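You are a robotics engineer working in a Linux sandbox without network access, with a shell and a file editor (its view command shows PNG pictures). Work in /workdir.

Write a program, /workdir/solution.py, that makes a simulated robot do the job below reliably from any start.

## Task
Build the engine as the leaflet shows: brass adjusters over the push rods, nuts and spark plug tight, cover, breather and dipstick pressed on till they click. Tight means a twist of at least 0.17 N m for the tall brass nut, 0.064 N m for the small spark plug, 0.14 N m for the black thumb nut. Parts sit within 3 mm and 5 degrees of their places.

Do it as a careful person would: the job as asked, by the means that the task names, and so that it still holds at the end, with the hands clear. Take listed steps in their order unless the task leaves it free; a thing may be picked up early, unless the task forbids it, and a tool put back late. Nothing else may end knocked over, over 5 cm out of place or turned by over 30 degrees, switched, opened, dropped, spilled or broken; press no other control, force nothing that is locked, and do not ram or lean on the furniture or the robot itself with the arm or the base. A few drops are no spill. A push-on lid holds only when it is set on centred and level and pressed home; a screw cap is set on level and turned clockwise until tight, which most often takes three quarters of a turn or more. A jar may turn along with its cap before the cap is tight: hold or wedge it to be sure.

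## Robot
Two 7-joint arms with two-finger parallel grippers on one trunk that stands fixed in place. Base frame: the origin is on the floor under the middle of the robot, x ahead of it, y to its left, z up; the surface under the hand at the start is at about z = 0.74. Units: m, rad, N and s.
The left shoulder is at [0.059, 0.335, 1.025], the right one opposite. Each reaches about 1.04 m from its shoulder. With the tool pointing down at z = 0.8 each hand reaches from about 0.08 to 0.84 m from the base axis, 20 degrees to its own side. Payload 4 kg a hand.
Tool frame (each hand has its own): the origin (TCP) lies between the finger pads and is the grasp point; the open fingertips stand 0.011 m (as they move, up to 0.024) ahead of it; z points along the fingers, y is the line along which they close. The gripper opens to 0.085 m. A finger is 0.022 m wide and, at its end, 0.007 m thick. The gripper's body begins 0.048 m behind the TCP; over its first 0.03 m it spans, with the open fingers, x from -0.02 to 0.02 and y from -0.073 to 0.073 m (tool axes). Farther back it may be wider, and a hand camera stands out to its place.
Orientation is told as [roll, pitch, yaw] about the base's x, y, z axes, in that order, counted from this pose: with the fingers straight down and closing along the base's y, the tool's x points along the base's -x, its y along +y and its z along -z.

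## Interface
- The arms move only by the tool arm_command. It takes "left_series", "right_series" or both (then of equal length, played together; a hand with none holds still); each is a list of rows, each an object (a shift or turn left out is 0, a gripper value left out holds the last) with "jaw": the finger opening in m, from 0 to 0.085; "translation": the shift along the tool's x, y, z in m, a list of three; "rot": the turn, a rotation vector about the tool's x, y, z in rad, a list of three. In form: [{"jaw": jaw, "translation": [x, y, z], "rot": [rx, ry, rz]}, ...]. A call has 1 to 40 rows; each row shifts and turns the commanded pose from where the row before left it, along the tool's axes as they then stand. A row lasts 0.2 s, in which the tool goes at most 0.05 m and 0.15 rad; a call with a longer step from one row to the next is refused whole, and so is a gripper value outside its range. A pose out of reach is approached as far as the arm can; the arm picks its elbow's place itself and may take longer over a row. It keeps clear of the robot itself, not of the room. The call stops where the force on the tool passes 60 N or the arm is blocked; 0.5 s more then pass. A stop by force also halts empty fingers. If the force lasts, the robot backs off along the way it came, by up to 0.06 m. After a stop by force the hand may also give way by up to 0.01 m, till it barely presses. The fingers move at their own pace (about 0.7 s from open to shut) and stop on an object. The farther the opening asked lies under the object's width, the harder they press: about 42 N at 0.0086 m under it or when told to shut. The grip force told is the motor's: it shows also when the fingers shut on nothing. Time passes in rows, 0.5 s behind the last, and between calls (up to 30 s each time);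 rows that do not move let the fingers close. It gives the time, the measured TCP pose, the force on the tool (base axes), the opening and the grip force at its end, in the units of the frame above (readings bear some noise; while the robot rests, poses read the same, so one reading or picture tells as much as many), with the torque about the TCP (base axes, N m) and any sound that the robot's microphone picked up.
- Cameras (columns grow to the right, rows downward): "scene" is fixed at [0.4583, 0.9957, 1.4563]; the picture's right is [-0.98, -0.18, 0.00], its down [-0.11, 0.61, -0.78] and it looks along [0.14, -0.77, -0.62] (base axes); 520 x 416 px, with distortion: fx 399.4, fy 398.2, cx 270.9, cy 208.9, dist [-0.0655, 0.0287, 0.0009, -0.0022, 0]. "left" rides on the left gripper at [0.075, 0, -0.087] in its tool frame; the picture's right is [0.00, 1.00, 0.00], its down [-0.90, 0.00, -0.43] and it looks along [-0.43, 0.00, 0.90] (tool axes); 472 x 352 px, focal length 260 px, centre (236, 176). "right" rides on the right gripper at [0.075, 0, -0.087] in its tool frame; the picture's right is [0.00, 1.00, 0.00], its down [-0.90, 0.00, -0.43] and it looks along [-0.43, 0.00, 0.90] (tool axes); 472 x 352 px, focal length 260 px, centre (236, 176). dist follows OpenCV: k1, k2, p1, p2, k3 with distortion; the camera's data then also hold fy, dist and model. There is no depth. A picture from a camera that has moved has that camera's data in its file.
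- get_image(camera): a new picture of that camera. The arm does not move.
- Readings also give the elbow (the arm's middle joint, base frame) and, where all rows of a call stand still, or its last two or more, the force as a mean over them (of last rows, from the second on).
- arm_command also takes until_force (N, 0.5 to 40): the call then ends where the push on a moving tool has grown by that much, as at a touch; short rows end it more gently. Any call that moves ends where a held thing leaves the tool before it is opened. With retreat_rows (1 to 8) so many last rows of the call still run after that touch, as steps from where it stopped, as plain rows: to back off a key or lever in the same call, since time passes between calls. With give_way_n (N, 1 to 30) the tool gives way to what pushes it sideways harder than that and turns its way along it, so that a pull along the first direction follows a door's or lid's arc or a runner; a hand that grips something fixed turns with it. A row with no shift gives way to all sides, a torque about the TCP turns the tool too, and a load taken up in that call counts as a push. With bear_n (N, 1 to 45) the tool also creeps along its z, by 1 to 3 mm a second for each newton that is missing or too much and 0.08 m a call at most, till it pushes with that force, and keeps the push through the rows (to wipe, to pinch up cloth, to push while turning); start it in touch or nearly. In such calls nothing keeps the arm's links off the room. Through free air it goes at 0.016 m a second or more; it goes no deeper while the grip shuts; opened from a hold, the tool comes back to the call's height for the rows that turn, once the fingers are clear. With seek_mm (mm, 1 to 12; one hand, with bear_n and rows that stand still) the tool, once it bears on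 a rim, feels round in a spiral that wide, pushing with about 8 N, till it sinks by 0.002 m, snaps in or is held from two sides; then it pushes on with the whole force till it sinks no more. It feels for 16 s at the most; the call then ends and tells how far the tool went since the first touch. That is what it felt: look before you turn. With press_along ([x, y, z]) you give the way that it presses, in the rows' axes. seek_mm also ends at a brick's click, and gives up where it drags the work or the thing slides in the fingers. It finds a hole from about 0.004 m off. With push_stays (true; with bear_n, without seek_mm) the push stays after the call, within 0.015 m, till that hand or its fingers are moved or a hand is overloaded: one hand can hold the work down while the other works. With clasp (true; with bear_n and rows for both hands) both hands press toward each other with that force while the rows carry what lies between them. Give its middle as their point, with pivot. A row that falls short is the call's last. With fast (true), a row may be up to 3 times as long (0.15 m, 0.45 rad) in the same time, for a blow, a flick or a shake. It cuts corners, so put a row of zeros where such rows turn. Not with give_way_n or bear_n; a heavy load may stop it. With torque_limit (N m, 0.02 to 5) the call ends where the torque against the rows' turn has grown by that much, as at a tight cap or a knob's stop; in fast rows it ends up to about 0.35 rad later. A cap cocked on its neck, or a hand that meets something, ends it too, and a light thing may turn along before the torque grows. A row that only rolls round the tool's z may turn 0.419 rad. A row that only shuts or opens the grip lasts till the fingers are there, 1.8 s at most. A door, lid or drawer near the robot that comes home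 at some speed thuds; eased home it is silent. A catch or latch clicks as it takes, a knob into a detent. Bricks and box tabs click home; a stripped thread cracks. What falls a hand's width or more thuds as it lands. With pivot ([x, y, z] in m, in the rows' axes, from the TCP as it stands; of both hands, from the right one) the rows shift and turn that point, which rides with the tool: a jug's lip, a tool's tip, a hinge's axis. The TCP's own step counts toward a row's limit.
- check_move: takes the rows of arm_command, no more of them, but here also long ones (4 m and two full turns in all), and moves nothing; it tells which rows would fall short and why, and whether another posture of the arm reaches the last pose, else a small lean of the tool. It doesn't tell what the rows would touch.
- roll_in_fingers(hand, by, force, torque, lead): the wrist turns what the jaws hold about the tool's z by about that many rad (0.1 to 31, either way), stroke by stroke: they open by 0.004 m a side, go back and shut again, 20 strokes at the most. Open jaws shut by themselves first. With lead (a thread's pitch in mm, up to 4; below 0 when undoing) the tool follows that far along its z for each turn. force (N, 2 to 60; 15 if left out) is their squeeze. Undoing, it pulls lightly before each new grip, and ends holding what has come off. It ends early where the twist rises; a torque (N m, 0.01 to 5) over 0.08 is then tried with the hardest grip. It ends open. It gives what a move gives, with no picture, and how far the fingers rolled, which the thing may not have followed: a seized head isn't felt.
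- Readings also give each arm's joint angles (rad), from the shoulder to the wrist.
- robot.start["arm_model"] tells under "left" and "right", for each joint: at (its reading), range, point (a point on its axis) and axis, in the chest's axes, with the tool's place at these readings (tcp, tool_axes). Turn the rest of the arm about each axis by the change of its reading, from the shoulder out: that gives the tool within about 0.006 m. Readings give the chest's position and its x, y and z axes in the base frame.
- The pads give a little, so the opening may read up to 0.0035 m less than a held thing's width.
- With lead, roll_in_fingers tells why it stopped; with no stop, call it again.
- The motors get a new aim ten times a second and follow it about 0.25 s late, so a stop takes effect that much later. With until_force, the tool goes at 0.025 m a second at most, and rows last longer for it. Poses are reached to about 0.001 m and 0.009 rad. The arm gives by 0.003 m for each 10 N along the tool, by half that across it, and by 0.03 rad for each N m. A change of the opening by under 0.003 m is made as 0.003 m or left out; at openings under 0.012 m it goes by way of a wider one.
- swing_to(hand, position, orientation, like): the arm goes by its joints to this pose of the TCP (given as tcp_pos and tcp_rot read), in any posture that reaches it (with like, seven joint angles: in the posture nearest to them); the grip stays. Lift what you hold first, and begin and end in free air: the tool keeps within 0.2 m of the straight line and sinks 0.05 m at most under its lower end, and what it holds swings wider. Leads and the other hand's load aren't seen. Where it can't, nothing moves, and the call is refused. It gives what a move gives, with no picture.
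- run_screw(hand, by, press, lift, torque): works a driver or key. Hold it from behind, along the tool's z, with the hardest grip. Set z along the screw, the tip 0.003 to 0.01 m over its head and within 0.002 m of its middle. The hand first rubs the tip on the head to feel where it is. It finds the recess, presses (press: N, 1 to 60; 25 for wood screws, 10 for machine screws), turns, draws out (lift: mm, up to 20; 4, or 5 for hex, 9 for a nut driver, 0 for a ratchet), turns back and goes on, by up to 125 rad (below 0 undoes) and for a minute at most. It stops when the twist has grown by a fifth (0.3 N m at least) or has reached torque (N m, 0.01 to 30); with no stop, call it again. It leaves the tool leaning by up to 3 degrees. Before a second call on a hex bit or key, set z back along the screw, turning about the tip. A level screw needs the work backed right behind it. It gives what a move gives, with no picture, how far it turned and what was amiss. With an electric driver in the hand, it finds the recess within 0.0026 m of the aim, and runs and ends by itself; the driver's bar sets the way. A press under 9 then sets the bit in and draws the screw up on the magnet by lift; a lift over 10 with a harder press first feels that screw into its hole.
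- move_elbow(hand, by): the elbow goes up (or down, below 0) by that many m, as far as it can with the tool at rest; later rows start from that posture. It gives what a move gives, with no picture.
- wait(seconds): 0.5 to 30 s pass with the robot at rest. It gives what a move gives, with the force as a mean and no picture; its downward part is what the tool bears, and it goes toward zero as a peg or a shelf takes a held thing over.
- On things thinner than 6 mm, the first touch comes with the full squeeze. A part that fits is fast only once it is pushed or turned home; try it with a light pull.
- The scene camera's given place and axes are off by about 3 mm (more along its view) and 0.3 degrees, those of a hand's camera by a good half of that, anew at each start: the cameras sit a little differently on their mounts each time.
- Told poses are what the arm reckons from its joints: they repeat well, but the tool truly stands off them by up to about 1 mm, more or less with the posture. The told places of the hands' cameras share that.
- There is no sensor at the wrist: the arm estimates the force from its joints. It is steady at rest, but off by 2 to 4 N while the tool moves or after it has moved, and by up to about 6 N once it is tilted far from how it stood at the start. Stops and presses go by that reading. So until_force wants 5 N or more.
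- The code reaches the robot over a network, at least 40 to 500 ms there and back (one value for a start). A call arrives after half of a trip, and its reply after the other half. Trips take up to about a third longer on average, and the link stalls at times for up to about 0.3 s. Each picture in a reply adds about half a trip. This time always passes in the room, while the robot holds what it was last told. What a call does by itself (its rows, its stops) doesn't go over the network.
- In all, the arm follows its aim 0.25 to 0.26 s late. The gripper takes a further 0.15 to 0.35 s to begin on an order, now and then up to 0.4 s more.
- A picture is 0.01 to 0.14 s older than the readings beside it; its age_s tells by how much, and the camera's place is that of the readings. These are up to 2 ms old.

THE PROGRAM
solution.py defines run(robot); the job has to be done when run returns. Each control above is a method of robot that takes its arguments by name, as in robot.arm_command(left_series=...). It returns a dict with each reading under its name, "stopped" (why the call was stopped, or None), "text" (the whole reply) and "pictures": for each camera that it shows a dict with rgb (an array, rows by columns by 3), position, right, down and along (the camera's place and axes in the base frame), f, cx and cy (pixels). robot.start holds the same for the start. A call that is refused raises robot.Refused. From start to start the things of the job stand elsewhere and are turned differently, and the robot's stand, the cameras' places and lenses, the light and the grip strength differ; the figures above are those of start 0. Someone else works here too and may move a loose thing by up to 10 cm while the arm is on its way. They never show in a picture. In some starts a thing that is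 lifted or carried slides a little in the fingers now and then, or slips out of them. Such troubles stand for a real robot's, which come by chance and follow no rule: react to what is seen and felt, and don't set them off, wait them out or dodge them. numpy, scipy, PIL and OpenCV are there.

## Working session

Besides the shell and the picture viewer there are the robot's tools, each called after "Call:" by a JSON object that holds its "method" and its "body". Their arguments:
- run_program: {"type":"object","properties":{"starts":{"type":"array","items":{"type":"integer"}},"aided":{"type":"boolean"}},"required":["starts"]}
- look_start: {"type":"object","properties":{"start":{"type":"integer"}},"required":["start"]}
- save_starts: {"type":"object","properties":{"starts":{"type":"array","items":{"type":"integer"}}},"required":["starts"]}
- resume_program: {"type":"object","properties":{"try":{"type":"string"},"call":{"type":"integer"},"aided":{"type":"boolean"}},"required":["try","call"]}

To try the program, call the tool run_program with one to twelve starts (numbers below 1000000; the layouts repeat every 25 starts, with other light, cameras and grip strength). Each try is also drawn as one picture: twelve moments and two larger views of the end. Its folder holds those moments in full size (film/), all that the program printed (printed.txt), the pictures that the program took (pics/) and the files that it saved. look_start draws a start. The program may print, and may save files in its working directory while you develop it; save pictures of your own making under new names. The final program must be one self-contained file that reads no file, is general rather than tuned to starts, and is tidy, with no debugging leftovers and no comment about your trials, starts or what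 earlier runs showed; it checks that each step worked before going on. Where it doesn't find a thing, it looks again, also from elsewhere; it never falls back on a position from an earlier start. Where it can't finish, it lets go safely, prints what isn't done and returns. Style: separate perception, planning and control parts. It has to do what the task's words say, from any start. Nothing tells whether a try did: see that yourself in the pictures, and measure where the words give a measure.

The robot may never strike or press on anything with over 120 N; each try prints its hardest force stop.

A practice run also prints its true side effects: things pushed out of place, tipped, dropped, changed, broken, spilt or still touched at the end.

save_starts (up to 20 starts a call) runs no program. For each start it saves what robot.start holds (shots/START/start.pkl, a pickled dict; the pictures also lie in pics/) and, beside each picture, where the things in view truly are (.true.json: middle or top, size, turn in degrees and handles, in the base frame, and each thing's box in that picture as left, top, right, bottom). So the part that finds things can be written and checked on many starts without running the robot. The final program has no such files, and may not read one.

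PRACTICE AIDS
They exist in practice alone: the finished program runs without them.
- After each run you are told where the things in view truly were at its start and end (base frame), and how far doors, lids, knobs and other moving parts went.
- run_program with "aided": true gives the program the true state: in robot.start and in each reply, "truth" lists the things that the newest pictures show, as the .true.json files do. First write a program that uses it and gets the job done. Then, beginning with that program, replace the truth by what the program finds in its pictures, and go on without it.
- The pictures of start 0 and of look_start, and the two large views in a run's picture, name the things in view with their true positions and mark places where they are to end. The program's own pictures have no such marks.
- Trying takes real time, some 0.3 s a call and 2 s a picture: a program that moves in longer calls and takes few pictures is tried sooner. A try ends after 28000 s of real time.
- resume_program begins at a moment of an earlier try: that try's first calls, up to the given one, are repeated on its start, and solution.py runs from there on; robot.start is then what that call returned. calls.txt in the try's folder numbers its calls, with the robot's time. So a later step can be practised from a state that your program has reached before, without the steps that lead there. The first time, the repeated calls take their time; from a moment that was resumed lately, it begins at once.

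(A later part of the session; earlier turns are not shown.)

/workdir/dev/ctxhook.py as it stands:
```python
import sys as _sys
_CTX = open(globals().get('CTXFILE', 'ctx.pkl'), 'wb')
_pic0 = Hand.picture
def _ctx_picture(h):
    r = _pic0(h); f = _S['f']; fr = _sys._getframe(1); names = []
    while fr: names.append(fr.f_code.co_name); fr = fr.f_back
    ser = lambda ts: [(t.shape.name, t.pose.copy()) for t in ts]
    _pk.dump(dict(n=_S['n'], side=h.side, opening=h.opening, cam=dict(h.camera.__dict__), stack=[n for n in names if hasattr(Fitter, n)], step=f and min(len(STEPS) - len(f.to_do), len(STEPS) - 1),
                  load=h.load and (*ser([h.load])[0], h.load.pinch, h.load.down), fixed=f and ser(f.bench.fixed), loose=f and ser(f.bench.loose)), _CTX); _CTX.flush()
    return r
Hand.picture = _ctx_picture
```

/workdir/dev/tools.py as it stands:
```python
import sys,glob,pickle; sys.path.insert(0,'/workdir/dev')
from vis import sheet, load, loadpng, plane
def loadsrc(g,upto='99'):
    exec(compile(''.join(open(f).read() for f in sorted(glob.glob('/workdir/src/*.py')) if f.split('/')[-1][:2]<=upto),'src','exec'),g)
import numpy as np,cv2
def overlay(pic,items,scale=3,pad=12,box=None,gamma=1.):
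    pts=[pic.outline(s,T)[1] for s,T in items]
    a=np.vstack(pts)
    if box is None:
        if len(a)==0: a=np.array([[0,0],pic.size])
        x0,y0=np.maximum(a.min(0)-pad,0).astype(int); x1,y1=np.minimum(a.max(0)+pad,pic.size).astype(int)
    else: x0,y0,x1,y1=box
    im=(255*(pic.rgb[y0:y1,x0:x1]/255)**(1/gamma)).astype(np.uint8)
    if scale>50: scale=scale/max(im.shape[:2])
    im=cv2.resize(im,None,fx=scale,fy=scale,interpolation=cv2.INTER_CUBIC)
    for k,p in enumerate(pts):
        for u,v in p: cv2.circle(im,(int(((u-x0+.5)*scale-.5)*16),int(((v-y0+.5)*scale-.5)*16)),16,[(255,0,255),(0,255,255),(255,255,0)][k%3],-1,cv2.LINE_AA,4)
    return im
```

```bash
cd /workdir; cat src/70_* src/50_*; cat dev/trace.py dev/hooks.py dev/drops.py dev/show.py
```

```text
# =============================================================================
# Control: one arm with its gripper and camera.
# =============================================================================

def rows_through(poses):
    """The rows that take the tool from the first of the poses through the others."""
    steps = [inverse(before) @ after for before, after in zip(poses, poses[1:])]
    return [{"translation": step[:3, 3].tolist(), "rot": rotation_vector(step).tolist()} for step in steps]


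class Hand:
    """Moves one tool through poses of the base frame and keeps its latest readings."""

    ROWS_PER_CALL = 40
    SQUEEZE = 10 * MM
    TOUCH = 5  # N

    def __init__(self, robot, side, sounds):
        self.robot, self.side, self.sounds = robot, side, sounds
        self.kinematics, self.camera = Kinematics(robot.start, side), Camera()
        self.load, self.jaw = None, FULLY_OPEN
        self.failures = []  # poses at which this hand did not succeed
        self.read(robot.start)

    def call(self, control, **arguments):
        try:
            reply = getattr(self.robot, control)(**arguments)
        except self.robot.Refused as refusal:
            raise Trouble(f"{control} was refused: {refusal}") from refusal
        self.sounds.append(str(reply.get("heard", "")))
        return reply

    def read(self, reply):
        def reading(name):
            return np.array(reply[f"{self.side}_{name}"], float)
        facing = Rotation.from_euler("xyz", reading("tcp_rot")).as_matrix()
        self.pose = self.aim = pose(reading("tcp_pos"), facing) @ FINGERS_DOWN
        self.opening = float(reading("grip_width"))
        self.joints = reading("joint angles")
        self.stopped = reply.get("stopped") or ""
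        if self.load and ("left the tool" in self.stopped or self.opening < self.jaw + MM):
            load, self.load = self.load, None
            raise Trouble(f"the {load.shape.name} slipped out", apply(self.pose, load.middle))

    @property
    def height(self):
        return self.pose[2, 3]

    def shot(self):
        return self.call("get_image", camera=self.side)["pictures"][self.side]

    def picture(self):
        return self.camera.picture(self.shot(), self.opening)

    # --- Moves ---

    def send(self, poses, jaw=None, **options):
        """One call through these poses. True if it ran to its end and the tool followed."""
        rows = rows_through([self.aim, *poses])
        if jaw is not None:
            rows[0]["jaw"] = self.jaw = float(np.clip(jaw, 0, FULLY_OPEN))
        self.read(self.call("arm_command", **{f"{self.side}_series": rows}, **options))
        distance, angle = gap(poses[-1], self.pose)
        followed = not self.stopped and distance < 3.5 * MM and angle < 0.05
        if followed:  # the arm lands with some scatter, so its readings count only in part
            self.aim = glide(poses[-1], self.pose, distance / 1.5 + 1e-9, math.inf)[0]
        return followed

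    def can_follow(self, poses):
        chosen = np.linspace(len(poses) - 1, 0, min(len(poses), self.ROWS_PER_CALL)).round().astype(int)[::-1]
        rows = rows_through([self.aim, *(poses[k] for k in chosen)])
        return "fall short" not in self.call("check_move", **{f"{self.side}_series": rows})["text"]

    def follow(self, poses, jaw=None):
        """Goes through free air along these poses and comes to rest at the last."""
        poses = np.array([*poses, poses[-1]])
        for batch in np.array_split(poses, math.ceil(len(poses) / self.ROWS_PER_CALL)):
            if not self.send(batch, jaw):
                distance, angle = gap(batch[-1], self.pose)
                if self.stopped or distance > 15 * MM or angle > 0.1:
                    self.failures.append(poses[-1])
                    raise Trouble(f"the {self.side} arm fell short: {self.stopped or 'out of reach'}")
                self.send(glide(self.aim, batch[-1]) + [batch[-1]])
            jaw = None

    def move(self, target):
        self.follow(glide(self.aim, target, 0.015))

    def rise(self, height=APPROACH):
        """Goes straight up, as far as the arm can."""
        top = raised(self.aim, height)
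        self.send(glide(self.aim, top, 0.012) + [top])

    def lower(self, target, step=1.25 * MM, force=TOUCH):
        """Goes down to the target, or until it touches something. True if it got there."""
        for _ in range(12):
            poses, before = glide(self.aim, target, step), self.height
            if self.send(poses[:self.ROWS_PER_CALL], until_force=force):
                if len(poses) <= self.ROWS_PER_CALL:
                    return True
            elif self.height > before - MM:  # a stop that a second push gets past was no touch
                break
        return False

    def lift_elbow(self):
        sag = self.kinematics.elbow_sag(self.pose, self.joints)
        if sag > 0.035:
            self.read(self.call("move_elbow", hand=self.side, by=min(sag - 0.005, 0.3)))

    def swing_home(self):
        """Goes, high over the things, to its parking place and into its usual posture."""
        home = raised(self.kinematics.parking, 0.03)
        if self.height < home[2, 3]:
            self.rise(home[2, 3] - self.height)
        if self.height < home[2, 3] - 0.02:
            self.send(glide(self.aim, straightened(at_height(self.aim, home[2, 3]))))
        if self.height < home[2, 3] - 0.02:
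            raise Trouble(f"the {self.side} arm cannot get clear")
        facing = Rotation.from_matrix((home @ FINGERS_DOWN)[:3, :3]).as_euler("xyz")
        self.read(self.call("swing_to", hand=self.side, position=home[:3, 3].tolist(), orientation=facing.tolist(),
                            like=self.kinematics.solve(home)[0][0].tolist()))

    # --- Gripping ---

    def grasp(self, part, hold, tool):
        """Comes down on the part, for which the tool should stand at this pose, and grips it.
        Fingertips that have to graze what it lies on feel for that."""
        underside = apply(tool @ inverse(hold.tool), part.hull)[:, 2].min()
        grazing = abs(apply(tool, whole_gripper(hold.width))[:, 2].min() - underside) < MM
        self.lower(raised(tool, 8 * MM), step=4 * MM, force=8)
        self.lower(raised(tool, -2 * MM * grazing), step=MM if grazing else 2 * MM)
        if self.height > tool[2, 3] + 2.5 * MM:
            raise Trouble(f"the fingers met something at the {part.name}", tool[:3, 3])
        self.send([self.aim], jaw=0 if hold.rough else hold.width - self.SQUEEZE)
        if self.opening < 3 * MM or not hold.rough and abs(self.opening - hold.width) > 2 * MM:
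            raise Trouble(f"the fingers did not close on the {part.name} as they should", tool[:3, 3])
        error = inverse(self.pose) @ tool
        slack = shift(error[0, 3], 0, error[2, 3]) @ turn(y=rotation_vector(error)[1])
        held = slack @ inverse(hold.tool)
        self.load = Load(part, held, apply(held, hold.point), -self.pose[2, :3])

    def release(self, opening):
        """Opens the fingers and takes them straight up."""
        self.load = None
        self.send([self.aim], jaw=opening)
        self.rise()

    # --- Fitting by feel ---

    def gauge(self, mouth):
        """Sets the load on the rim beside its hole, and gives the mouth's pose at the height felt there."""
        beside = pose([*HoleHunt(mouth).beside, mouth[2, 3]], mouth[:3, :3])
        self.move(at_height(beside, self.aim[2, 3]))
        self.lower(raised(beside, 5 * MM), step=2.5 * MM)
        touched, rim = not self.lower(raised(beside, -10 * MM)), self.height
        self.move(raised(self.aim, 3 * MM))
        return at_height(mouth, rim) if touched else mouth

    def ease_in(self, mouth, depth, push):
        """Takes the load down by depth from the pose where its way in begins, and by up to push
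        beyond. Where it comes down on a rim, it feels for the hole. True if it went in."""
        self.move(at_height(mouth, self.aim[2, 3]))
        self.lower(raised(mouth, 2 * MM), step=2.5 * MM)
        for _ in range(3):
            self.lower(raised(mouth, -depth - push))
            if mouth[2, 3] - self.height > min(depth - 2.5 * MM, max(8 * MM, depth - 10 * MM)):
                return True
            if not self._feel_for_hole(mouth):
                break
            mouth = pose([*self.pose[:2, 3], mouth[2, 3]], mouth[:3, :3])
        return False

    def _feel_for_hole(self, centre, taps=30):
        """Taps round the centre until the load sinks. True if it does."""
        hunt, first = HoleHunt(centre), self.pose[:3, 3]
        self._tap(centre, hunt.beside, first[2])
        rim = max(self.height, first[2])
        hunt.miss(first[:2], rim - first[2])
        for _ in range(taps):
            self._tap(centre, hunt.next_try(), rim)
            if self.height < rim - 3 * MM:
                return True
            hunt.miss(self.pose[:2, 3], rim - self.height)
        return False

    def _tap(self, facing, spot, rim):
        above = pose([*spot, rim + 2.5 * MM], facing[:3, :3])
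        lifted_off = at_height(self.aim, above[2, 3])
        self.send(glide(self.aim, lifted_off) + glide(lifted_off, above) + [above])
        self.send(glide(self.aim, at_height(above, rim - 4.5 * MM), MM), until_force=self.TOUCH)

    # --- Fastening ---

    def screw(self, torque):
        """Turns what is between the fingers clockwise until the twist has risen to the torque
        twice running. Gives how far it turned, and whether it did rise so."""
        turned, stalls = 0.0, 0
        for _ in range(6):
            reply = self.call("roll_in_fingers", hand=self.side, by=2 if stalls else 15,
                              lead=THREAD_PITCH / MM, torque=torque)
            self.read(reply)
            turned += float(reply.get("fingers rolled", 0))
            stalls = stalls + 1 if "rose to the torque" in reply["text"] else 0
            if stalls == 2 or "hold nothing" in reply["text"]:
                break
        return turned, stalls == 2

    def heard_click(self):
        return any(word in sound for sound in self.sounds for word in ("snap", "click"))

    def press(self):
        """Presses ever harder on what is under the fingertips until it clicks, and backs off."""
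        for force in (15, 25, 35, 45):
            if not self.heard_click():
                self.send([self.aim] * 5, bear_n=force)
        self.rise(0.08)


# =============================================================================
# Planning: what the arms can reach.
# =============================================================================

class Kinematics:
    """One arm as shoulder, elbow and wrist, with the elbow free to swivel about their line."""

    LIMITS = np.array([3.05, 2.19, 3.05, 2.53, 3.05, 2.04, 3.05])
    UPPER_ARM, FOREARM, HAND = 0.4208, 0.3143, 0.309

    def __init__(self, start, side):
        chest = np.array(start["chest position"])
        points = np.array(start["arm_model"][side]["point"]) + chest
        self.shoulder = np.array([points[0, 0], points[0, 1], points[1, 2]])
        self.outward = 1 if side == "left" else -1
        self.handy = np.array([0.48, 0.2 * self.outward, TABLE])
        self.parking = tool_pose((0.42, 0.68 * self.outward, 1.0), 150 * DEG * self.outward)
        self.signs = np.array([-1, 1, 1, 1, 1, 1, 1] if side == "left" else [1, 1, -1, 1, -1, 1, -1])

    def wrists(self, tools):
        """The way from the shoulder to the wrist for each of the tool poses."""
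        tools = np.asarray(tools).reshape(-1, 4, 4)
        return tools[:, :3, 3] - self.HAND * tools[:, :3, 2] - self.shoulder

    def solve(self, tools, swivel=0.3):
        """The joint angles and the reach to spare for each of the tool poses."""
        tools, to_wrist = np.asarray(tools).reshape(-1, 4, 4), self.wrists(tools)
        span, along = np.linalg.norm(to_wrist, axis=1), unit(to_wrist)
        upward = unit(UP - along * along[:, 2:])
        sideways = self.outward * np.cross(upward, along)
        spare = self.UPPER_ARM + self.FOREARM - span
        span = np.clip(span, 0.15, self.UPPER_ARM + self.FOREARM - 0.001)
        foot = (self.UPPER_ARM ** 2 - self.FOREARM ** 2 + span ** 2) / (2 * span)
        height = np.sqrt(self.UPPER_ARM ** 2 - foot ** 2)
        out = math.cos(swivel) * upward + math.sin(swivel) * sideways
        upper = along * foot[:, None] + out * height[:, None]
        fore = unit(along * span[:, None] - upper)
        hinge = unit(np.cross(upper, fore))
        hand = np.stack([np.cross(hinge, fore), hinge, fore], 1) @ tools[:, :3, :3]
        level = unit(np.cross(UP, upper))
        angles = np.stack([
            np.arctan2(upper[:, 1], upper[:, 0]),
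            np.arccos(np.clip(unit(upper)[:, 2], -1, 1)),
            np.arctan2(np.sum(np.cross(level, hinge) * unit(upper), 1), np.sum(level * hinge, 1)),
            np.arccos(np.clip(np.sum(unit(upper) * fore, 1), -1, 1)),
            np.arctan2(hand[:, 1, 2], hand[:, 0, 2]),
            np.arccos(np.clip(hand[:, 2, 2], -1, 1)),
            np.arctan2(-hand[:, 2, 1], hand[:, 2, 0])], 1)
        return angles * self.signs, spare

    def ease(self, tools, roll_matters=True):
        """From 1 (comfortable) down to 0 (at the arm's limits) and below, for each tool pose."""
        angles, spare = self.solve(tools)
        room = self.LIMITS - np.abs(angles)
        lean = angles[:, 1] * np.cos(angles[:, 2])  # at 0 the shoulder may turn over
        off_chest = np.linalg.norm(self.wrists(tools)[:, ::2], axis=1)
        terms = [spare / 0.05, (off_chest - 0.17) / 0.1, (lean - 0.1) / 0.2, (room[:, 3] - 0.1) / 0.3,
                 (room[:, 4] - 0.7) / 0.6, (room[:, 5] - 0.05) / 0.2, (angles[:, 5] - 0.3) / 0.3]
        if roll_matters:
            terms.append((room[:, 6] - 0.2) / 0.5)
        return np.minimum(np.min(terms, 0), 1.0)

    def elbow_sag(self, tool, joints):
        """How far the elbow is under its highest place for this tool pose."""
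        return self.UPPER_ARM * (math.cos(self.solve(tool, swivel=0)[0][0, 1]) - math.cos(joints[1]))

    def way(self, start, roll, targets, step):
        """Poses straight from target to target, rolling the way that keeps the last joint,
        now at roll, off its stops."""
        poses = [start]
        for target in targets:
            options = []
            for turns in (0, 1, -1):
                leg = glide(poses[-1], target, step, extra_turns=turns)
                rolls = np.unwrap(self.solve([poses[-1]] + leg)[0][:, 6])
                rolls += roll - rolls[0]
                options.append((max(np.abs(rolls[1:]).max(), self.LIMITS[6] - 0.1), len(leg), leg, rolls[-1]))
            _, _, leg, roll = min(options, key=lambda option: option[:2])
            poses += leg
        return poses[1:]


# ---------------- development trace (not part of the final program) ----------------
import pickle as _pk, time as _tm, functools as _ft, traceback as _tb, os as _os
np.set_printoptions(suppress=True, linewidth=220, precision=1)
_LOG = open(globals().get('LOGFILE', 'log.txt'), 'w'); _S = {'n': 0, 't': 0, 'truth': [], 'depth': 0, 'f': None, 't0': _tm.time()}
exec(open('/workdir/dev/truthlib.py').read())
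def _log(*a): print('%4d %5.0f %s' % (_S['n'], _S['t'], ' ' * _S['depth']) + ' '.join(map(str, a)), file=_LOG, flush=True)
def _p(T): return '[%.1f %.1f %.1f]' % tuple(T[:3, 3] * 1e3)
def _d(T): return _p(T) + '(%.1f %.1f %.1f)' % tuple(rotation_vector(T) / DEG)
def _tool(T): return _p(T) + '%d/%d' % (round(heading(T) / DEG), round(-math.degrees(math.atan2(-T[2, 0], -T[2, 2]))))
def _terr(part, P):
    tr = [t for t in _S['truth'] or [] if any(k in t['name'] and v[0] is part for k, v in SH.items())]
    if not tr: return ''
    m = apply(P, part.middle); t = min(tr, key=lambda t: np.linalg.norm(m - t['centre']))
    return 'T%s tilt %.0f/%.0f' % ((m - t['centre']) * 1e3, t['tilt'], math.degrees(math.acos(np.clip(P[2, 2], -1, 1))))
class _Rec:
    def __init__(s, r):
        s.r, s.start, s.Refused = r, r.start, getattr(r, 'Refused', Exception)
        s.f = open('calls.pkl', 'wb') if not globals().get('REPLAY') else None
        if s.f: _pk.dump(r.start, s.f)
    def __getattr__(s, name):
        def call(**k):
            _S['n'] += 1
            if not globals().get('REPLAY') and (_S['n'] > 2500 or _tm.time() - _S['t0'] > globals().get('LIMIT', 3300)): raise RuntimeError('dev cap reached')
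            try: o = getattr(s.r, name)(**k)
            except s.Refused as e:
                _log('REFUSED', name, e)
                if s.f: _pk.dump((name, k, {'refused': str(e)}), s.f)
                raise
            _S['t'] = o.get('t', _S['t']); _S['truth'] = o.get('truth', [])
            if s.f:
                oo = {**o, 'pictures': {c: {**p, 'rgb': cv2.imencode('.png', np.asarray(p['rgb']))[1]} for c, p in o.get('pictures', {}).items()}}
                _pk.dump((name, k, oo), s.f); s.f.flush()
            extra = [l[:200] for l in o['text'].split('\n') if not l.startswith(('left_', 'right_', 'chest', 't:')) and l.strip() and 'changed by as much' not in l and 'joints allow' not in l]
            for side in ('left', 'right'):
                if o.get(side + '_joint angles', [0, 1])[1] < .08 and side + '_series' in k: extra.append('%s q2 %.2f' % (side, o[side + '_joint angles'][1]))
            if name == 'move_elbow': extra.append('by %.2f' % k['by'])
            if name != 'get_image' and extra and extra != ['every row is in reach']: _log('  !', name, extra)
            return o
        return call
def _wrap(cls, name, pre=None, post=None, deep=True):
    f = getattr(cls, name) if isinstance(cls, type) else cls[name]
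    @_ft.wraps(f)
    def g(*a, **k):
        before = pre(*a, **k) if pre else None
        if isinstance(before, str): _log(name, before)
        _S['depth'] += deep
        try: r = f(*a, **k)
        except Trouble as e:
            if not getattr(e, 'logged', 0): _log('TROUBLE in', name, type(e).__name__, e); e.logged = 1
            raise
        finally: _S['depth'] -= deep
        txt = post(r, before, *a, **k) if post else None
        if txt: _log(name, '->', txt)
        return r
    setattr(cls, name, g) if isinstance(cls, type) else cls.__setitem__(name, g)
_PARTS = {p.name: p for p in Bench.SEARCH_ORDER}
def _save(f):
    if globals().get('REPLAY'): return
    ser = lambda ts: [(t.shape.name, t.pose) for t in ts]
    _pk.dump(dict(n=_S['n'], fixed=ser(f.bench.fixed), loose=ser(f.bench.loose), left=len(f.to_do), start=_S['start'],
                  cams=[h.camera.__dict__ for h in f.hands]), open('state%d.pkl' % (len(STEPS) - len(f.to_do)), 'wb'))
def _leg(l): return l and '%s %s %s > %s %s c%.1f w%.0f p%.0f,%.0f' % (l.thing.shape.name, l.hand.side, _tool(l.take.place @ l.hold.tool), _tool(l.leave.place @ l.hold.tool), 'final' if l.final else 'aside', l.cost, l.hold.width * 1e3, (l.take.opening - l.hold.width) * 1e3, (l.leave.opening - l.hold.width) * 1e3)
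exec(open('/workdir/dev/hooks.py').read())
_run = run
def run(robot):
    t0, c0 = _tm.time(), _tm.process_time()
    if globals().get('RESUME'):
        st = _pk.load(open(RESUME, 'rb')); o = robot.wait(seconds=.5); robot.start = {**st['start'], **o, 'arm_model': st['start']['arm_model']}; _S['n'] = st['n'] + 1
        def acquainted(f):
            f.bench.fixed, f.bench.loose = ([Thing(_PARTS[n], P) for n, P in st[k]] for k in ('fixed', 'loose'))
            f.to_do = f.to_do[len(STEPS) - st['left']:]
            for h, c in zip(f.hands, st['cams']): h.camera.__dict__.update(c)
        Fitter.build = lambda f: (acquainted(f), [(f.fit(f.to_do[0]), f.to_do.pop(0)) for _ in list(f.to_do)])
    _S['start'] = {k: v for k, v in robot.start.items() if k != 'pictures'}
    try: _run(_Rec(robot))
    except Exception:
        _log(_tb.format_exc()); print(_tb.format_exc()[-500:])
        if globals().get('REPLAY'): raise
    _log('END real %.0f cpu %.0f' % (_tm.time() - t0, _tm.process_time() - c0))
def _fit(f, step): _save(f); _S['f'] = f; return '===== %d %s' % (len(STEPS) - len(f.to_do), step.part.name)
_wrap(Fitter, 'fit', _fit)
_wrap(Fitter, 'get_acquainted', None, lambda r, b, f: '; '.join('%s %s' % (t.shape.name, _p(t.pose)) for t in f.bench.things()) + ' engine ' + _d(f.bench.the(CRANKCASE).pose) + ' missing ' + str([p.name for p in f.bench.missing()]))
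_wrap(Fitter, 'survey', lambda f: '')
_wrap(Fitter, 'take_stock', lambda f, pics, around, spans: '%s %s' % (around * 1e3, [p.name for p in f.bench.missing()]))
_wrap(Bench, 'search', lambda b, *a: set(b.things()), lambda r, old, b, *a: '; '.join('%s %s tilt %.0f %s' % (t.shape.name, _p(t.pose), math.degrees(math.acos(np.clip(t.pose[2, 2], -1, 1))), _terr(t.shape, t.pose)) for t in b.things() if t not in old and old), deep=False)
_wrap(Fitter, 'choose', None, lambda r, *a: _leg(r))
_wrap(Fitter, 'pick_up', lambda f, leg, *a: _leg(leg))
_wrap(Fitter, 'set_down', lambda f, leg, grip: _d(grip.resting))
_wrap(Fitter, 'insert', lambda *a: '')
_wrap(Fitter, 'carry'); _wrap(Fitter, 'look_for'); _wrap(Fitter, 'fasten'); _wrap(Fitter, '_fly')
_wrap(Fitter, 'is_in_place', None, lambda r, *a: str(r))
_wrap(Fitter, 'screw_on', lambda *a: '')
_wrap(Fitter, 'press_on', lambda *a: '')
_wrap(Fitter, 'come_over', lambda f, h, tool, *a: h.side + _tool(tool))
_wrap(Hand, 'swing_home', lambda h: h.side)
_wrap(Bench, 'review', lambda b, t, *a, **k: t.pose.copy(), lambda r, old, b, t, pics, *a, **k: (not r or gap(old, t.pose)[0] > 2e-3 or _S['f'] and t.shape is _S['f'].to_do[0].part) and '%s %s moved %s %.0fdeg score %.2f %s' % (t.shape.name, r and 'lead %.2f' % r.lead, (t.middle - apply(old, t.shape.middle)) * 1e3, gap(old, t.pose)[1] / DEG, View(pics, b.things(t)).judge(t.shape, t.pose).score, _terr(t.shape, t.pose)))
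_wrap(Bench, 'refine', lambda b, t, *a: t.pose.copy(), lambda r, old, b, t, *a: '%s by %s %s' % (t.shape.name, (t.pose - old)[:3, 3] * 1e3, _terr(t.shape, t.pose)))
_wrap(Bench, 'drift', None, lambda r, _, b, host, *a: '%s %s %.2fdeg' % (host.name, (r @ b.the(host).pose - b.the(host).pose)[:3, 3] * 1e3, yaw_of(r) / DEG))
_wrap(Bench, 'sight_at', None, lambda r, _, b, part, places, *a: '%s %.2f (%.2f/%.2f) off %s %s' % (part.name, r.score, r.edges, r.colours, _d(inverse(min(places, key=lambda P: P[2, 3])) @ r.pose), _terr(part, r.pose)))
_wrap(globals(), 'sight_load', None, lambda r, _, pic, load: '%.2f/%.2f mid %s turn %s %s' % (r.edges, r.colours, (apply(r.pose, load.shape.middle) - load.middle) * 1e3, rotation_vector(r.pose @ inverse(load.pose)) / DEG, _terr(load.shape, pic.gripper.pose @ r.pose)))
_wrap(Hand, 'grasp', None, lambda r, _, h, part, hold, tool: 'w %.1f off %s' % (h.opening * 1e3, _d(inverse(tool) @ h.pose)))
_wrap(Hand, 'gauge', None, lambda r, _, h, mouth: 'rim off %.1f' % ((r - mouth)[2, 3] * 1e3))
_wrap(Hand, 'ease_in', lambda h, mouth, depth, push: 'mouth %s depth %.1f' % (_tool(mouth), depth * 1e3), lambda r, _, h, mouth, depth, push: '%s at %s rel bottom %.1f' % (r, (h.pose - mouth)[:2, 3] * 1e3, (h.height - mouth[2, 3] + depth) * 1e3))
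_wrap(Hand, '_feel_for_hole', lambda h, centre, *a: 'first %s' % ((h.pose - centre)[:3, 3] * 1e3))
_wrap(Hand, '_tap', None, lambda r, _, h, centre, spot, rim: '%s z-rim %.1f' % ((h.pose - centre)[:2, 3] * 1e3, (h.height - rim) * 1e3))
_wrap(Hand, 'screw', None, lambda r, _, h, *a: '%s %s' % (r, _p(h.pose)))
if globals().get('FAST'):
    _fa = Fitter.fasten
    def _fasten(f, step):
        if step.part is NUT or step.part is SPARK_PLUG and FAST == 1: f.bench.fixed.append(Thing(step.part, raised(f.bench.seat(step), step.travel)))
        else: _fa(f, step)
    Fitter.fasten = _fasten
if globals().get('DROPS'): exec(open('/workdir/dev/drops.py').read())
if not globals().get('REPLAY'): exec(open('/workdir/dev/ctxhook.py').read())
# practice: let each kind of part go once on its way, as a slip would
import random as _rn, sys as _sys
_rng = _rn.Random(); _D = {'left': None, 'done': Counter()}
Fitter.ROUNDS = 7
_g0, _s0, _f0 = Hand.grasp, Hand.send, Fitter.fit
def _grasp(h, part, hold, tool):
    _g0(h, part, hold, tool); _D['left'] = None
    if _D['done'][part] < (2 if part is NUT else 1) and part.name not in globals().get('SPARE', ()): _D['left'] = _rng.randint(*globals().get('WHEN', (6, 26)))
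def _send(h, poses, jaw=None, **options):
    k = _D['left']
    if not h.load or k is None or options or jaw is not None: return _s0(h, poses, jaw, **options)
    if k >= len(poses) - 1 and not (len(poses) > 3 and _sys._getframe(2).f_code.co_name == '_fly'):
        _D['left'] = max(k - len(poses), 0); return _s0(h, poses, jaw, **options)
    k = min(k, len(poses) - 2); _D['left'] = None; _D['done'][h.load.shape] += 1
    rows = rows_through([h.aim, *poses[:k + 4]]); rows[k]['jaw'] = h.jaw = min(h.opening + 6 * MM, FULLY_OPEN)
    _log('DROP', h.load.shape.name, _tool(poses[k]))
    h.read(h.call('arm_command', **{h.side + '_series': rows}))
    raise RuntimeError('no drop')
def _fit2(f, step):
    try: _f0(f, step)
    except Trouble as e:
        _log('GIVEN UP', e); print('GIVEN UP', e)
        if step.part in (BARREL, HEAD): raise
        with suppress(Trouble): f.put_back()
        for t in f.loose(step.part)[:1]:
            if len(f.loose(step.part)) >= sum(s.part is step.part for s in f.to_do): f.bench.loose.remove(t); f.bench.fixed.append(t)
        if sum(t.shape is step.part for t in f.bench.fixed) < sum(s.part is step.part for s in STEPS[:len(STEPS) - len(f.to_do) + 1]): f.bench.fixed.append(Thing(step.part, f.bench.seat(step)))
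        f.sought = f.bench.missing()
Hand.grasp, Hand.send, Fitter.fit = _grasp, _send, _fit2
exec(open('/workdir/dev/data.py').read())
def tile(ims,cols=3,name='/tmp/s.png'):
    H=max(i.shape[0] for i in ims); W=max(i.shape[1] for i in ims)
    pad=[cv2.copyMakeBorder(i,0,H-i.shape[0],0,W-i.shape[1],0) for i in ims]; pad+=[np.zeros((H,W,3),np.uint8)]*(-len(pad)%cols)
    cv2.imwrite(name,np.vstack([np.hstack(pad[k:k+cols]) for k in range(0,len(pad),cols)])[...,::-1])
def near(s,part,xy): return min((t for t in s.loose if t.shape is part),key=lambda t:np.linalg.norm(t.middle[:2]-xy))
def first_survey(d):
    """Fitter, pictures of the first survey of a traced run"""
    st,c=calls(d)
    class R: Refused=KeyError; start=st
    f=Fitter(R()); pics=[]; got={h.side:([],[]) for h in f.hands}; H={h.side:h for h in f.hands}; truth=[st.get('truth')]
    for n,k,o in c:
        if 'left_tcp_pos' in o and n!='get_image': [h.read(o) for h in f.hands]
        if n=='get_image':
            got[k['camera']][0].append(dec(o)['pictures'][k['camera']]); got[k['camera']][1].append(H[k['camera']].pose); truth.append(o.get('truth'))
            if sum(len(g[0]) for g in got.values())==10: break
    for h in f.hands: h.camera.calibrate(*got[h.side]); pics+=[h.camera.picture(s,.085) for s in got[h.side][0]]
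    return f,pics,true_things(truth)
def zoom(s,part,P,z=3,n=400,dots=True,at=None):
    im=cv2.resize((255*(s.pic.rgb/255)**.8).astype(np.uint8),None,fx=z,fy=z,interpolation=cv2.INTER_CUBIC)
    _,px,_=s.pic.outline(part,P)
    for u,v in (px+.5)*z-.5 if dots else (): cv2.circle(im,(round(u),round(v)),1,(255,0,0),-1)
    u,v=(s.pic.project(apply(P,part.middle if at is None else at))*z).astype(int); return cv2.getRectSubPix(im,(n,n),(int(u),int(v)))
def held(s): return s.pic.gripper.pose@s.load.pose
```

```bash
cd /workdir; ls runs | tail -30; cat dev/data.py; cat dev/truthlib.py; cat dev/ctxhook.py; grep -n "=====\|DROP\|GIVEN" runs/040_start104/log.txt | cut -c1-140
```

```text
033_start104
033_start105
033_start106
033_start107
033_start108
033_start109
033_start110
033_start111
034_start25
035_start0
035_start102
035_start104
035_start106
036_start106
037_start0
037_start106
037_start107
037_start111
038_start0
038_start101
038_start106
038_start111
039_start103
039_start105
039_start108
039_start110
040_start102
040_start104
040_start107
040_start109
"""dataset of the pictures in traced runs, rebuilt with the current src"""
exec(open('/workdir/dev/replay.py').read()); loadsrc(globals()); exec(open('/workdir/dev/truthlib.py').read())
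np.set_printoptions(suppress=True,precision=1,linewidth=200)
PARTS={p.name:p for p in Bench.SEARCH_ORDER}
class Shot:
    def __init__(s,d,x,o):
        s.d=d; s.__dict__.update(x); s.o=o; s.truth=o.get('truth') or []
        T=lambda l:[Thing(PARTS[n],P) for n,P in l or []]
        s.fixed,s.loose=T(s.fixed),T(s.loose); s.load=s.load and (Load(PARTS[s.load[0]],*s.load[1:]) if len(s.load)>2 else T([s.load])[0]); s.part=STEPS[s.step].part if s.step is not None else None
    @cached_property
    def pic(s):
        c=Camera(); c.__dict__.update(s.cam); return c.picture(dec(s.o)['pictures'][s.side],s.opening)
    def bench(s):
        b=Bench(); b.fixed,b.loose=list(s.fixed),list(s.loose); return b
    def true(s,part,near):
        tr=[t for t in s.truth if any(k in t['name'] and v[0] is part for k,v in SH.items())]
        return min(tr,key=lambda t:np.linalg.norm(near-t['centre']),default=None)
def shots(d):
    st,c=calls(d); f=open(f'/workdir/runs/{d}/ctx.pkl','rb'); out={}
    while True:
        try: x=pickle.load(f)
        except EOFError: return out
        off=x['n']-1 if not out and c[x['n']-1:x['n']] and c[x['n']-1][0]=='get_image' else None
        out[x['n']]=Shot(d,x,c[x['n']-1-BASE.get(d,0)][2])
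BASE={}
SH={'follower':(FOLLOWER,0),'base gasket':(BASE_GASKET,7),'head gasket':(HEAD_GASKET,7),'barrel':(BARREL,7),'cylinder head':(HEAD,7),'brass nut':(NUT,0),'plug':(SPARK_PLUG,0),'push rod':(PUSH_ROD,0),'rocker assembly':(ROCKER,.5),'thumb':(THUMB_NUT,0),'cover':(COVER,0),'dipstick':(DIPSTICK,0),'breather':(BREATHER,0)}
def true_things(lists):
    T={}
    for l in lists:
        for t in l or []:
            if not any(k[0]==t['name'] and np.linalg.norm(np.subtract(k[1],t['centre']))<.004 for k in T): T[(t['name'],tuple(t['centre']))]=t
    out=[]
    for t in T.values():
        k=[k for k in SH if k in t['name']]
        if not k: continue
        s,dx=SH[k[0]]
        if t['tilt']>45: P=shift(*t['centre'])@turn(z=t['yaw']*DEG)@turn(y=-90*DEG)@shift(*-s.middle)
        else: P=shift(*t['centre'][:2],t['foot_top_z'][0])@turn(z=(t['yaw']+90)*DEG)@shift(x=dx*MM)
        out.append((k[0],s,P))
    return out
def survey(s):
    st,v=pickle.load(open(f'/workdir/runs/033_start{s}/survey.pkl','rb'))
    return st,v,true_things([o['truth'] for o in v]+[st['truth']])
import sys as _sys
_CTX = open(globals().get('CTXFILE', 'ctx.pkl'), 'wb')
_pic0 = Hand.picture
def _ctx_picture(h):
    r = _pic0(h); f = _S['f']; fr = _sys._getframe(1); names = []
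    while fr: names.append(fr.f_code.co_name); fr = fr.f_back
    ser = lambda ts: [(t.shape.name, t.pose.copy()) for t in ts]
    _pk.dump(dict(n=_S['n'], side=h.side, opening=h.opening, cam=dict(h.camera.__dict__), stack=[n for n in names if hasattr(Fitter, n)], step=f and min(len(STEPS) - len(f.to_do), len(STEPS) - 1),
                  load=h.load and (*ser([h.load])[0], h.load.pinch, h.load.down), fixed=f and ser(f.bench.fixed), loose=f and ser(f.bench.loose)), _CTX); _CTX.flush()
    return r
Hand.picture = _ctx_picture
7:  44   104 fit ===== 0 cam follower
16:  58   130     DROP cam follower [542.0 109.2 944.2]176/30
47: 109   225 fit ===== 1 cam follower
98: 209   436     DROP thumb nut [439.7 -20.1 806.7]-150/0
109: 217   453 GIVEN UP the cam follower could not be fitted
110: 217   453 fit ===== 2 base gasket
119: 231   478     DROP base gasket [604.9 220.0 961.5]91/0
158: 265   556 GIVEN UP the base gasket could not be fitted
159: 265   556 fit ===== 3 barrel
168: 277   579     DROP barrel [593.1 150.7 990.6]-90/0
175: 283   592 fit ===== 4 head gasket
184: 295   612     DROP head gasket [604.4 258.7 951.1]89/0
212: 329   673 fit ===== 5 cylinder head
221: 341   692     DROP cylinder head [602.2 435.3 909.0]156/0
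241: 365   732 fit ===== 6 brass nut
250: 377   753     DROP brass nut [692.4 168.4 950.1]-113/-19
271: 408   820     DROP brass nut [580.7 123.1 990.0]94/53
311: 464   920 fit ===== 7 brass nut
329: 490   963 fit ===== 8 brass nut
394: 577  1154 GIVEN UP the brass nut could not be fitted
395: 577  1154 fit ===== 9 brass nut
444: 628  1277 GIVEN UP the brass nut could not be fitted
445: 628  1277 fit ===== 10 spark plug
458: 642  1304     DROP spark plug [704.8 -39.6 941.8]176/29
491: 687  1373 fit ===== 11 push rod
504: 699  1392     DROP push rod [673.3 -44.2 995.3]-165/12
531: 737  1477 fit ===== 12 push rod
586: 856  1706     DROP breather [416.1 -117.8 818.1]150/15
608: 881  1751 GIVEN UP the push rod could not be fitted
609: 881  1751 fit ===== 13 rocker
618: 895  1779     DROP rocker [583.5 -77.1 897.8]138/0
640: 919  1818 fit ===== 14 thumb nut
937:1488  2743 GIVEN UP the thumb nut could not be fitted
939:1495  2758 fit ===== 15 rocker cover
948:1507  2776     DROP rocker cover [518.9 -185.4 877.9]111/14
```

```bash
cd /workdir; sed -n '531,585p;640,690p' runs/040_start104/log.txt | grep -v "_tap" | cut -c1-190
```

```text
 737  1477 fit ===== 12 push rod
 737  1477  is_in_place -> False
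 737  1477   choose -> push rod right [663.5 -46.9 764.6]-140/0 > [557.8 151.0 949.0]150/90 final c8.0 w6 p14,14
 742  1489   review -> push rod lead 1.00 moved [-1.7 -0.9  0. ] 0deg score 0.73 T[-0.8 -0.4 -0.2] tilt 90/90
 742  1489   pick_up push rod right [661.8 -47.8 764.6]-140/0 > [557.8 151.0 949.0]150/90 final c8.0 w6 p14,14
 745  1492    review -> push rod lead 1.00 moved [0.2 0.3 0. ] 0deg score 0.80 T[-0.5 -0.  -0.2] tilt 90/90
 745  1492    refine -> push rod by [-0.2 -0.2  0. ] T[-0.7 -0.2 -0.2] tilt 90/90
 749  1502    grasp -> w 5.6 off [0.3 -0.0 0.6](0.0 0.0 0.2)
 750  1504   insert 
 753  1508    sight_load -> 0.65/0.82 mid [ 0.2 -0.1  0.1] turn [-0. -0.  0.] T[-0.1 -0.3 -0.4] tilt 180/0
 753  1508    drift -> cylinder head [0.4 0.4 0. ] -0.01deg
 753  1508    ease_in mouth [558.6 151.1 983.1]150/90 depth 50.5
 757  1521    ease_in -> True at [-0.2  0.2] rel bottom 0.1
 760  1524   drift -> cylinder head [ 0.3  0.9 -0. ] -0.11deg
 760  1524   sight_at -> push rod 0.19 (0.05/0.71) off [-0.1 -0.0 -0.3](-0.0 -0.0 -0.0) T[ -0.5 -20.8  -0.3] tilt 0/0
 762  1529      ! move_elbow ['by 0.12']
 767  1542   drift -> cylinder head [-0.  -0.1 -0.1] -0.00deg
 767  1542   sight_at -> push rod 0.19 (0.05/0.76) off [-0.3 -0.3 0.7](0.1 -0.1 0.0) T[ -0.7 -21.2   0.7] tilt 0/0
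 770  1550   drift -> cylinder head [-1.6 -0.3 -0.2] -0.08deg
 770  1550   sight_at -> push rod 0.21 (0.06/0.75) off [-0.4 -0.5 0.6](0.1 -0.1 0.0) T[ -0.8 -21.3   0.6] tilt 0/0
 773  1555   drift -> cylinder head [ 0.6  0.2 -0.2] -0.04deg
 773  1555   sight_at -> push rod 0.21 (0.07/0.70) off [0.2 -0.1 -0.2](0.0 -0.0 0.0) T[ -0.1 -20.9  -0.2] tilt 0/0
 773  1555  is_in_place -> False
 778  1569   take_stock [576.6 140.2 740. ] ['push rod']
 778  1569    search -> push rod [545.4 107.5 749.0] tilt 90 T[ -30.5   12.5 -100. ] tilt 178/90
 778  1569    TROUBLE in choose Trouble no push rod is in sight and within reach
 779  1569   drift -> cylinder head [ 0.6 -0.1 -0.3] -0.04deg
 779  1569   sight_at -> push rod 0.24 (0.06/0.95) off [-0.0 0.3 0.1](-0.1 0.0 -0.0) T[ -0.4 -20.4   0.1] tilt 0/0
 784  1583   drift -> cylinder head [-0.6  0.3 -0.2] 0.06deg
 784  1583   sight_at -> push rod 0.00 (-0.02/0.82) off [0.4 0.3 -0.1](-0.1 0.1 -0.0) T[  0.1 -20.4  -0.1] tilt 0/0
 787  1590   drift -> cylinder head [-1.4 -0.3 -0.3] 0.05deg
 787  1590   sight_at -> push rod 0.15 (0.03/0.77) off [0.4 0.4 0.1](-0.1 0.1 0.0) T[  0.1 -20.4   0.1] tilt 0/0
 790  1595   drift -> cylinder head [ 0.8  0.4 -0.2] -0.02deg
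 790  1595   sight_at -> push rod 0.23 (0.07/0.78) off [0.2 0.2 0.9](-0.0 -0.0 0.0) T[ -0.2 -20.6   0.9] tilt 0/0
 790  1595  is_in_place -> False
 793  1598   take_stock [545.5 153.5 740. ] ['push rod']
 793  1598    search -> push rod [659.8 266.2 742.8] tilt 90 T[ 128.9  116.  -106.2] tilt 178/90
 793  1598   choose -> push rod left [736.2 250.6 764.6]168/0 > [447.7 -104.0 764.6]-150/0 aside c11.8 w6 p14,14
 796  1603   review -> push rod None moved [0. 0. 0.] 0deg score 0.00 T[ 128.9  116.  -106.2] tilt 178/90
 796  1603   TROUBLE in carry Trouble the push rod is not where it was
 796  1603  is_in_place -> False
 799  1606   take_stock [704.9 257.  740. ] ['push rod']
 803  1611   take_stock [704.9 257.  740. ] ['push rod']
 806  1618   take_stock [704.9 257.  740. ] ['push rod']
 806  1618   survey 
 840  1664   take_stock [610.  50. 740.] ['push rod']
 840  1664    review -> rocker lead 1.00 moved [2.1 1.7 0. ] 3deg score 0.64 T[0.1 0.8 0.2] tilt 0/0
 840  1664    review -> thumb nut lead 1.00 moved [1.2 2.2 0. ] 0deg score 0.53 T[-3.7  3.2 -4. ] tilt 90/0
 840  1664    review -> dipstick lead 1.00 moved [0.6 2.2 0. ] 2deg score 0.56 
 840  1664    search -> push rod [732.0 -147.2 746.3] tilt 90 T[ 156.2 -242.2 -102.7] tilt 178/90
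 840  1664   choose -> breather right [743.9 -1.0 777.8]-150/15 > [416.3 -117.9 777.8]150/15 aside c0.3 w28 p14,14
 845  1682   pick_up breather left [743.3 2.2 777.8]150/15 > [416.3 -117.9 777.8]150/15 aside c0.2 w28 p14,14
 850  1697    refine -> breather by [-0.3 -0.1  0. ] 
 854  1704    grasp -> w 28.4 off [-0.1 0.6 -0.4](0.4 0.3 -0.2)
 855  1706   set_down [420.0 -120.0 740.0](0.0 0.0 0.0)
 919  1818 fit ===== 14 thumb nut
 919  1818  is_in_place -> False
 919  1818   choose -> thumb nut left [423.2 -13.3 766.8]150/0 > [597.6 150.7 969.8]-180/0 final c1.0 w22 p9,14
 922  1823   review -> thumb nut lead 1.00 moved [ 2.7 -1.   0. ] 0deg score 0.58 T[-1.1  0.7 -4. ] tilt 90/0
 922  1823   review -> breather lead 1.00 moved [-3.5 -3.   0. ] 0deg score 0.66 
 922  1823   pick_up thumb nut left [421.6 -11.8 766.8]150/0 > [593.3 153.2 969.8]150/0 final c1.3 w22 p9,14
 925  1825    review -> thumb nut lead 1.00 moved [0.7 0.1 0. ] 0deg score 0.62 T[-0.4  0.8 -4. ] tilt 90/0
 925  1825    refine -> thumb nut by [ 0.2 -0.1  0. ] T[-0.2  0.7 -4. ] tilt 90/0
 929  1833    grasp -> w 21.6 off [0.5 -0.0 -0.3](-0.0 0.1 0.2)
 930  1835   insert 
 933  1838    sight_load -> 0.16/0.90 mid [ 0.1  0.  -0. ] turn [ 0.  0. -0.] T[ 0.2  1.4 -3.9] tilt 90/0
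 933  1838    drift -> cylinder head [ 0.6  0.6 -0. ] 0.00deg
 938  1846    gauge -> rim off -1.5
 938  1846    ease_in mouth [594.3 153.7 973.5]150/0 depth 5.0
 942  1851     _feel_for_hole first [0.3 0.1 0.1]
1004  1956    ease_in -> False at [ 0.7 -1.5] rel bottom 5.0
1004  1956    TROUBLE in insert Trouble the thumb nut finds no way in
1004  1956  set_down [400.0 60.0 740.0](0.0 0.0 0.0)
1011  1970  is_in_place -> False
1011  1970   choose -> thumb nut left [400.0 60.0 766.8]150/0 > [597.6 150.7 969.8]120/0 final c0.3 w22 p14,14
```

```bash
cd /workdir; for d in runs/03[5-9]_*; do if [ -f $d/log.txt ]; then n=$(grep -c "slipped out" $d/log.txt); echo "== $d slips $n, steps $(grep -c ===== $d/log.txt)"; grep -B4 "slipped out" $d/log.txt | grep "pick_up\|slipped\|left the\|insert\|set_down" | cut -c1-200; fi; done
```

```text
== runs/035_start0 slips 2, steps 12
 171   408  insert 
 172   410     ! arm_command ['heard: thud', 'stopped in row 7 (right hand): the held thing left the tool; the commanded pose is now the measured one']
 172   410   TROUBLE in insert Slipped the brass nut slipped out
 210   497  insert 
 211   500     ! arm_command ['heard: thud', 'stopped in row 11 (right hand): the held thing left the tool; the commanded pose is now the measured one']
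 211   500   TROUBLE in insert Slipped the brass nut slipped out
== runs/035_start102 slips 0, steps 12
== runs/035_start104 slips 0, steps 12
== runs/035_start106 slips 0, steps 0
== runs/037_start0 slips 2, steps 9
 133   275   insert 
 135   277       ! arm_command ['heard: thud', 'stopped in row 8 (left hand): the held thing left the tool; the commanded pose is now the measured one']
 135   277     TROUBLE in _fly Trouble the barrel slipped out
 276   560   set_down [305.0 -100.0 750.9](127.3 -0.0 127.3)
 278   562       ! arm_command ['heard: thud', 'stopped in row 6 (left hand): the held thing left the tool; the commanded pose is now the measured one']
 278   562     TROUBLE in _fly Trouble the brass nut slipped out
== runs/037_start106 slips 0, steps 2
== runs/037_start107 slips 0, steps 18
== runs/037_start111 slips 0, steps 13
== runs/038_start0 slips 2, steps 18
 279   553   set_down [312.5 -113.0 750.9](-90.7 -52.4 -90.7)
 281   558       ! arm_command ['heard: thud', 'stopped in row 21 (left hand): the held thing left the tool; the commanded pose is now the measured one']
 281   558     TROUBLE in _fly Trouble the brass nut slipped out
 636  1367      ! arm_command ['stopped in row 6 (left hand): the held thing left the tool; the commanded pose is now the measured one']
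 636  1367    TROUBLE in pick_up Trouble the rocker cover slipped out
== runs/038_start101 slips 0, steps 14
== runs/038_start106 slips 0, steps 13
== runs/038_start111 slips 2, steps 18
 121   236   insert 
 123   238       ! arm_command ['heard: thud', 'stopped in row 6 (left hand): the held thing left the tool; the commanded pose is now the measured one']
 123   238     TROUBLE in _fly Trouble the barrel slipped out
 252   486      ! arm_command ['stopped in row 7 (right hand): the held thing left the tool; the commanded pose is now the measured one']
 252   486    TROUBLE in pick_up Trouble the brass nut slipped out
== runs/039_start103 slips 0, steps 18
== runs/039_start105 slips 0, steps 18
== runs/039_start108 slips 0, steps 18
== runs/039_start110 slips 0, steps 18
```

```bash
cd /workdir; cat dev/replay.py | head -40; for d in 102 104 107 109; do echo == $d; grep "DROP\|GIVEN\|search ->" runs/040_start$d/log.txt | cut -c1-150 | awk '/DROP/{n=0} {if(n<3||/GIVEN/)print; n++}' | sed 's/  */ /g' | head -48; done
```

```text
"""replay(run_dir, stop=n): runs the run's own solution.py against its recorded replies; returns globals"""
import sys,pickle,cv2,numpy as np
sys.path.insert(0,'/workdir/dev')
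from tools import *
def calls(d):
    f=open(f'/workdir/runs/{d}/calls.pkl','rb'); start=pickle.load(f); out=[]
    while True:
        try: out.append(pickle.load(f))
        except (EOFError,pickle.UnpicklingError): return start,out
def dec(o): return {**o,'pictures':{c:{**p,'rgb':cv2.imdecode(p['rgb'],1)} for c,p in o.get('pictures',{}).items()}}
class Stop(BaseException): pass
class Player:
    class Refused(Exception): pass
    def __init__(s,d,stop): s.start,s.c=calls(d); s.i=0; s.stop=stop
    def __getattr__(s,name):
        def call(**k):
            if s.i>=min(s.stop,len(s.c)): raise Stop()
            n,kk,o=s.c[s.i]; s.i+=1; assert n==name,(s.i,n,name)
            if 'refused' in o: raise s.Refused(o['refused'])
            return dec(o)
        return call
def replay(d,stop,hook=None,src=None):
    """runs the run's own program (or src) against the record up to call `stop`; returns its globals"""
    text=src or open(f'/workdir/runs/{d}/solution.py').read()
    g={'REPLAY':True,'LOGFILE':'/tmp/replay.log','__name__':'sol'}; import types; m=types.ModuleType('sol'); sys.modules['sol']=m; m.__dict__.update(g); g=m.__dict__
    exec(compile(text,'sol','exec'),g)
    if hook: hook(g)
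    try: g['run'](Player(d,stop))
    except Stop: pass
    return g
== 102
 62 156 DROP cam follower [569.3 58.4 869.3]-165/30
 104 235 DROP base gasket [564.4 50.2 947.5]90/0
 118 262 DROP barrel [567.5 308.8 877.6]-91/0
 124 279 search -> barrel [578.5 316.8 740.0] tilt 0 T[0. 0.5 0. ] tilt 0/0
 656 1360 GIVEN UP the barrel could not be fitted
== 104
 58 130 DROP cam follower [542.0 109.2 944.2]176/30
 78 174 search -> cam follower [436.6 180.7 740.0] tilt 0 T[ 3.6 -8.3 8. ] tilt 90/0
 126 256 search -> cam follower [428.6 182.7 740.0] tilt 0 T[-4.4 -6.3 8. ] tilt 90/0
 209 436 DROP thumb nut [439.7 -20.1 806.7]-150/0
 214 444 search -> thumb nut [422.2 -12.5 740.0] tilt 0 T[-4.8 2.5 -4. ] tilt 90/0; cam follower [580.9 -151.6 745.8] tilt 90 T[ 14.3 -303.1 -
 217 453 GIVEN UP the cam follower could not be fitted
 231 478 DROP base gasket [604.9 220.0 961.5]91/0
 248 514 search -> base gasket [738.5 191.7 752.0] tilt 0 T[-6.4 -1.4 8.8] tilt 3/0
 253 528 search -> base gasket [745.7 193.9 752.0] tilt 0 T[0.8 0.8 8.8] tilt 3/0
 265 556 GIVEN UP the base gasket could not be fitted
 277 579 DROP barrel [593.1 150.7 990.6]-90/0
 295 612 DROP head gasket [604.4 258.7 951.1]89/0
 309 639 search -> head gasket [713.1 353.0 752.0] tilt 0 T[4. 0.1 3.8] tilt 9/0
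 341 692 DROP cylinder head [602.2 435.3 909.0]156/0
 345 697 search -> cylinder head [596.4 416.3 740.0] tilt 0 T[-0.7 0.7 0.5] tilt 0/0
 377 753 DROP brass nut [692.4 168.4 950.1]-113/-19
 392 780 search -> brass nut [738.8 167.0 747.1] tilt 76 T[55.7 6.7 -5.3] tilt 76/76
 408 820 DROP brass nut [580.7 123.1 990.0]94/53
 423 850 search -> brass nut [688.9 159.8 747.1] tilt 76 T[-1.8 -1.6 -5.3] tilt 76/76
 503 988 search -> brass nut [725.7 229.8 750.9] tilt 90 T[24.5 74. -5.1] tilt 76/90
 577 1154 GIVEN UP the brass nut could not be fitted
 628 1277 GIVEN UP the brass nut could not be fitted
 642 1304 DROP spark plug [704.8 -39.6 941.8]176/29
 646 1309 search -> spark plug [635.3 27.3 755.5] tilt 93 T[-101.5 96.8 5.8] tilt 93/93
 649 1314 search -> spark plug [703.5 -41.0 749.5] tilt 93 T[-2.1 -0.9 -0.2] tilt 93/93
 699 1392 DROP push rod [673.3 -44.2 995.3]-165/12
 705 1410 search -> push rod [674.2 -37.9 742.8] tilt 90 T[ 0.9 0.6 -0.2] tilt 90/90
 778 1569 search -> push rod [545.4 107.5 749.0] tilt 90 T[ -30.5 12.5 -100. ] tilt 178/90
 856 1706 DROP breather [416.1 -117.8 818.1]150/15
 861 1715 search -> breather [438.8 -37.7 740.0] tilt 0 
 866 1729 search -> push rod [765.9 -68.4 746.3] tilt 90 T[ 189.8 -255.4 -102.7] tilt 178/90
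 881 1751 GIVEN UP the push rod could not be fitted
 895 1779 DROP rocker [583.5 -77.1 897.8]138/0
 899 1785 search -> rocker [582.8 -53.4 740.0] tilt 0 T[0.4 0.9 0.2] tilt 0/0
1488 2743 GIVEN UP the thumb nut could not be fitted
1507 2776 DROP rocker cover [518.9 -185.4 877.9]111/14
1513 2792 search -> rocker cover [633.3 -143.7 740.0] tilt 0 T[-0.7 0.3 0.5] tilt 180/0
== 107
 62 152 DROP cam follower [518.4 110.5 870.3]-180/30
 388 734 DROP base gasket [514.1 99.9 947.8]-90/0
 405 765 DROP barrel [545.1 256.6 973.2]-178/0
 449 844 search -> barrel [541.6 477.5 740.0] tilt 0 
 983 1848 GIVEN UP the barrel could not be fitted
== 109
 62 141 DROP cam follower [517.9 110.1 870.0]180/30
 106 209 DROP base gasket [527.5 122.9 966.6]90/0
 126 255 search -> base gasket [609.8 100.2 752.0] tilt 0 T[ 32. 9.3 -115.2] tilt 66/0
 141 282 search -> base gasket [520.7 100.8 752.0] tilt 0 T[ -48. 20.3 -115.2] tilt 66/0
 301 547 GIVEN UP the base gasket could not be fitted
 313 570 DROP barrel [524.9 229.7 991.7]175/0
 330 595 search -> barrel [381.0 350.1 740.0] tilt 0 T[ 9.6 -41.3 0. ] tilt 180/0
 338 612 search -> barrel [361.2 390.7 740.0] tilt 0 T[-0.2 0. 0. ] tilt 180/0
 819 1385 GIVEN UP the barrel could not be fitted
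```

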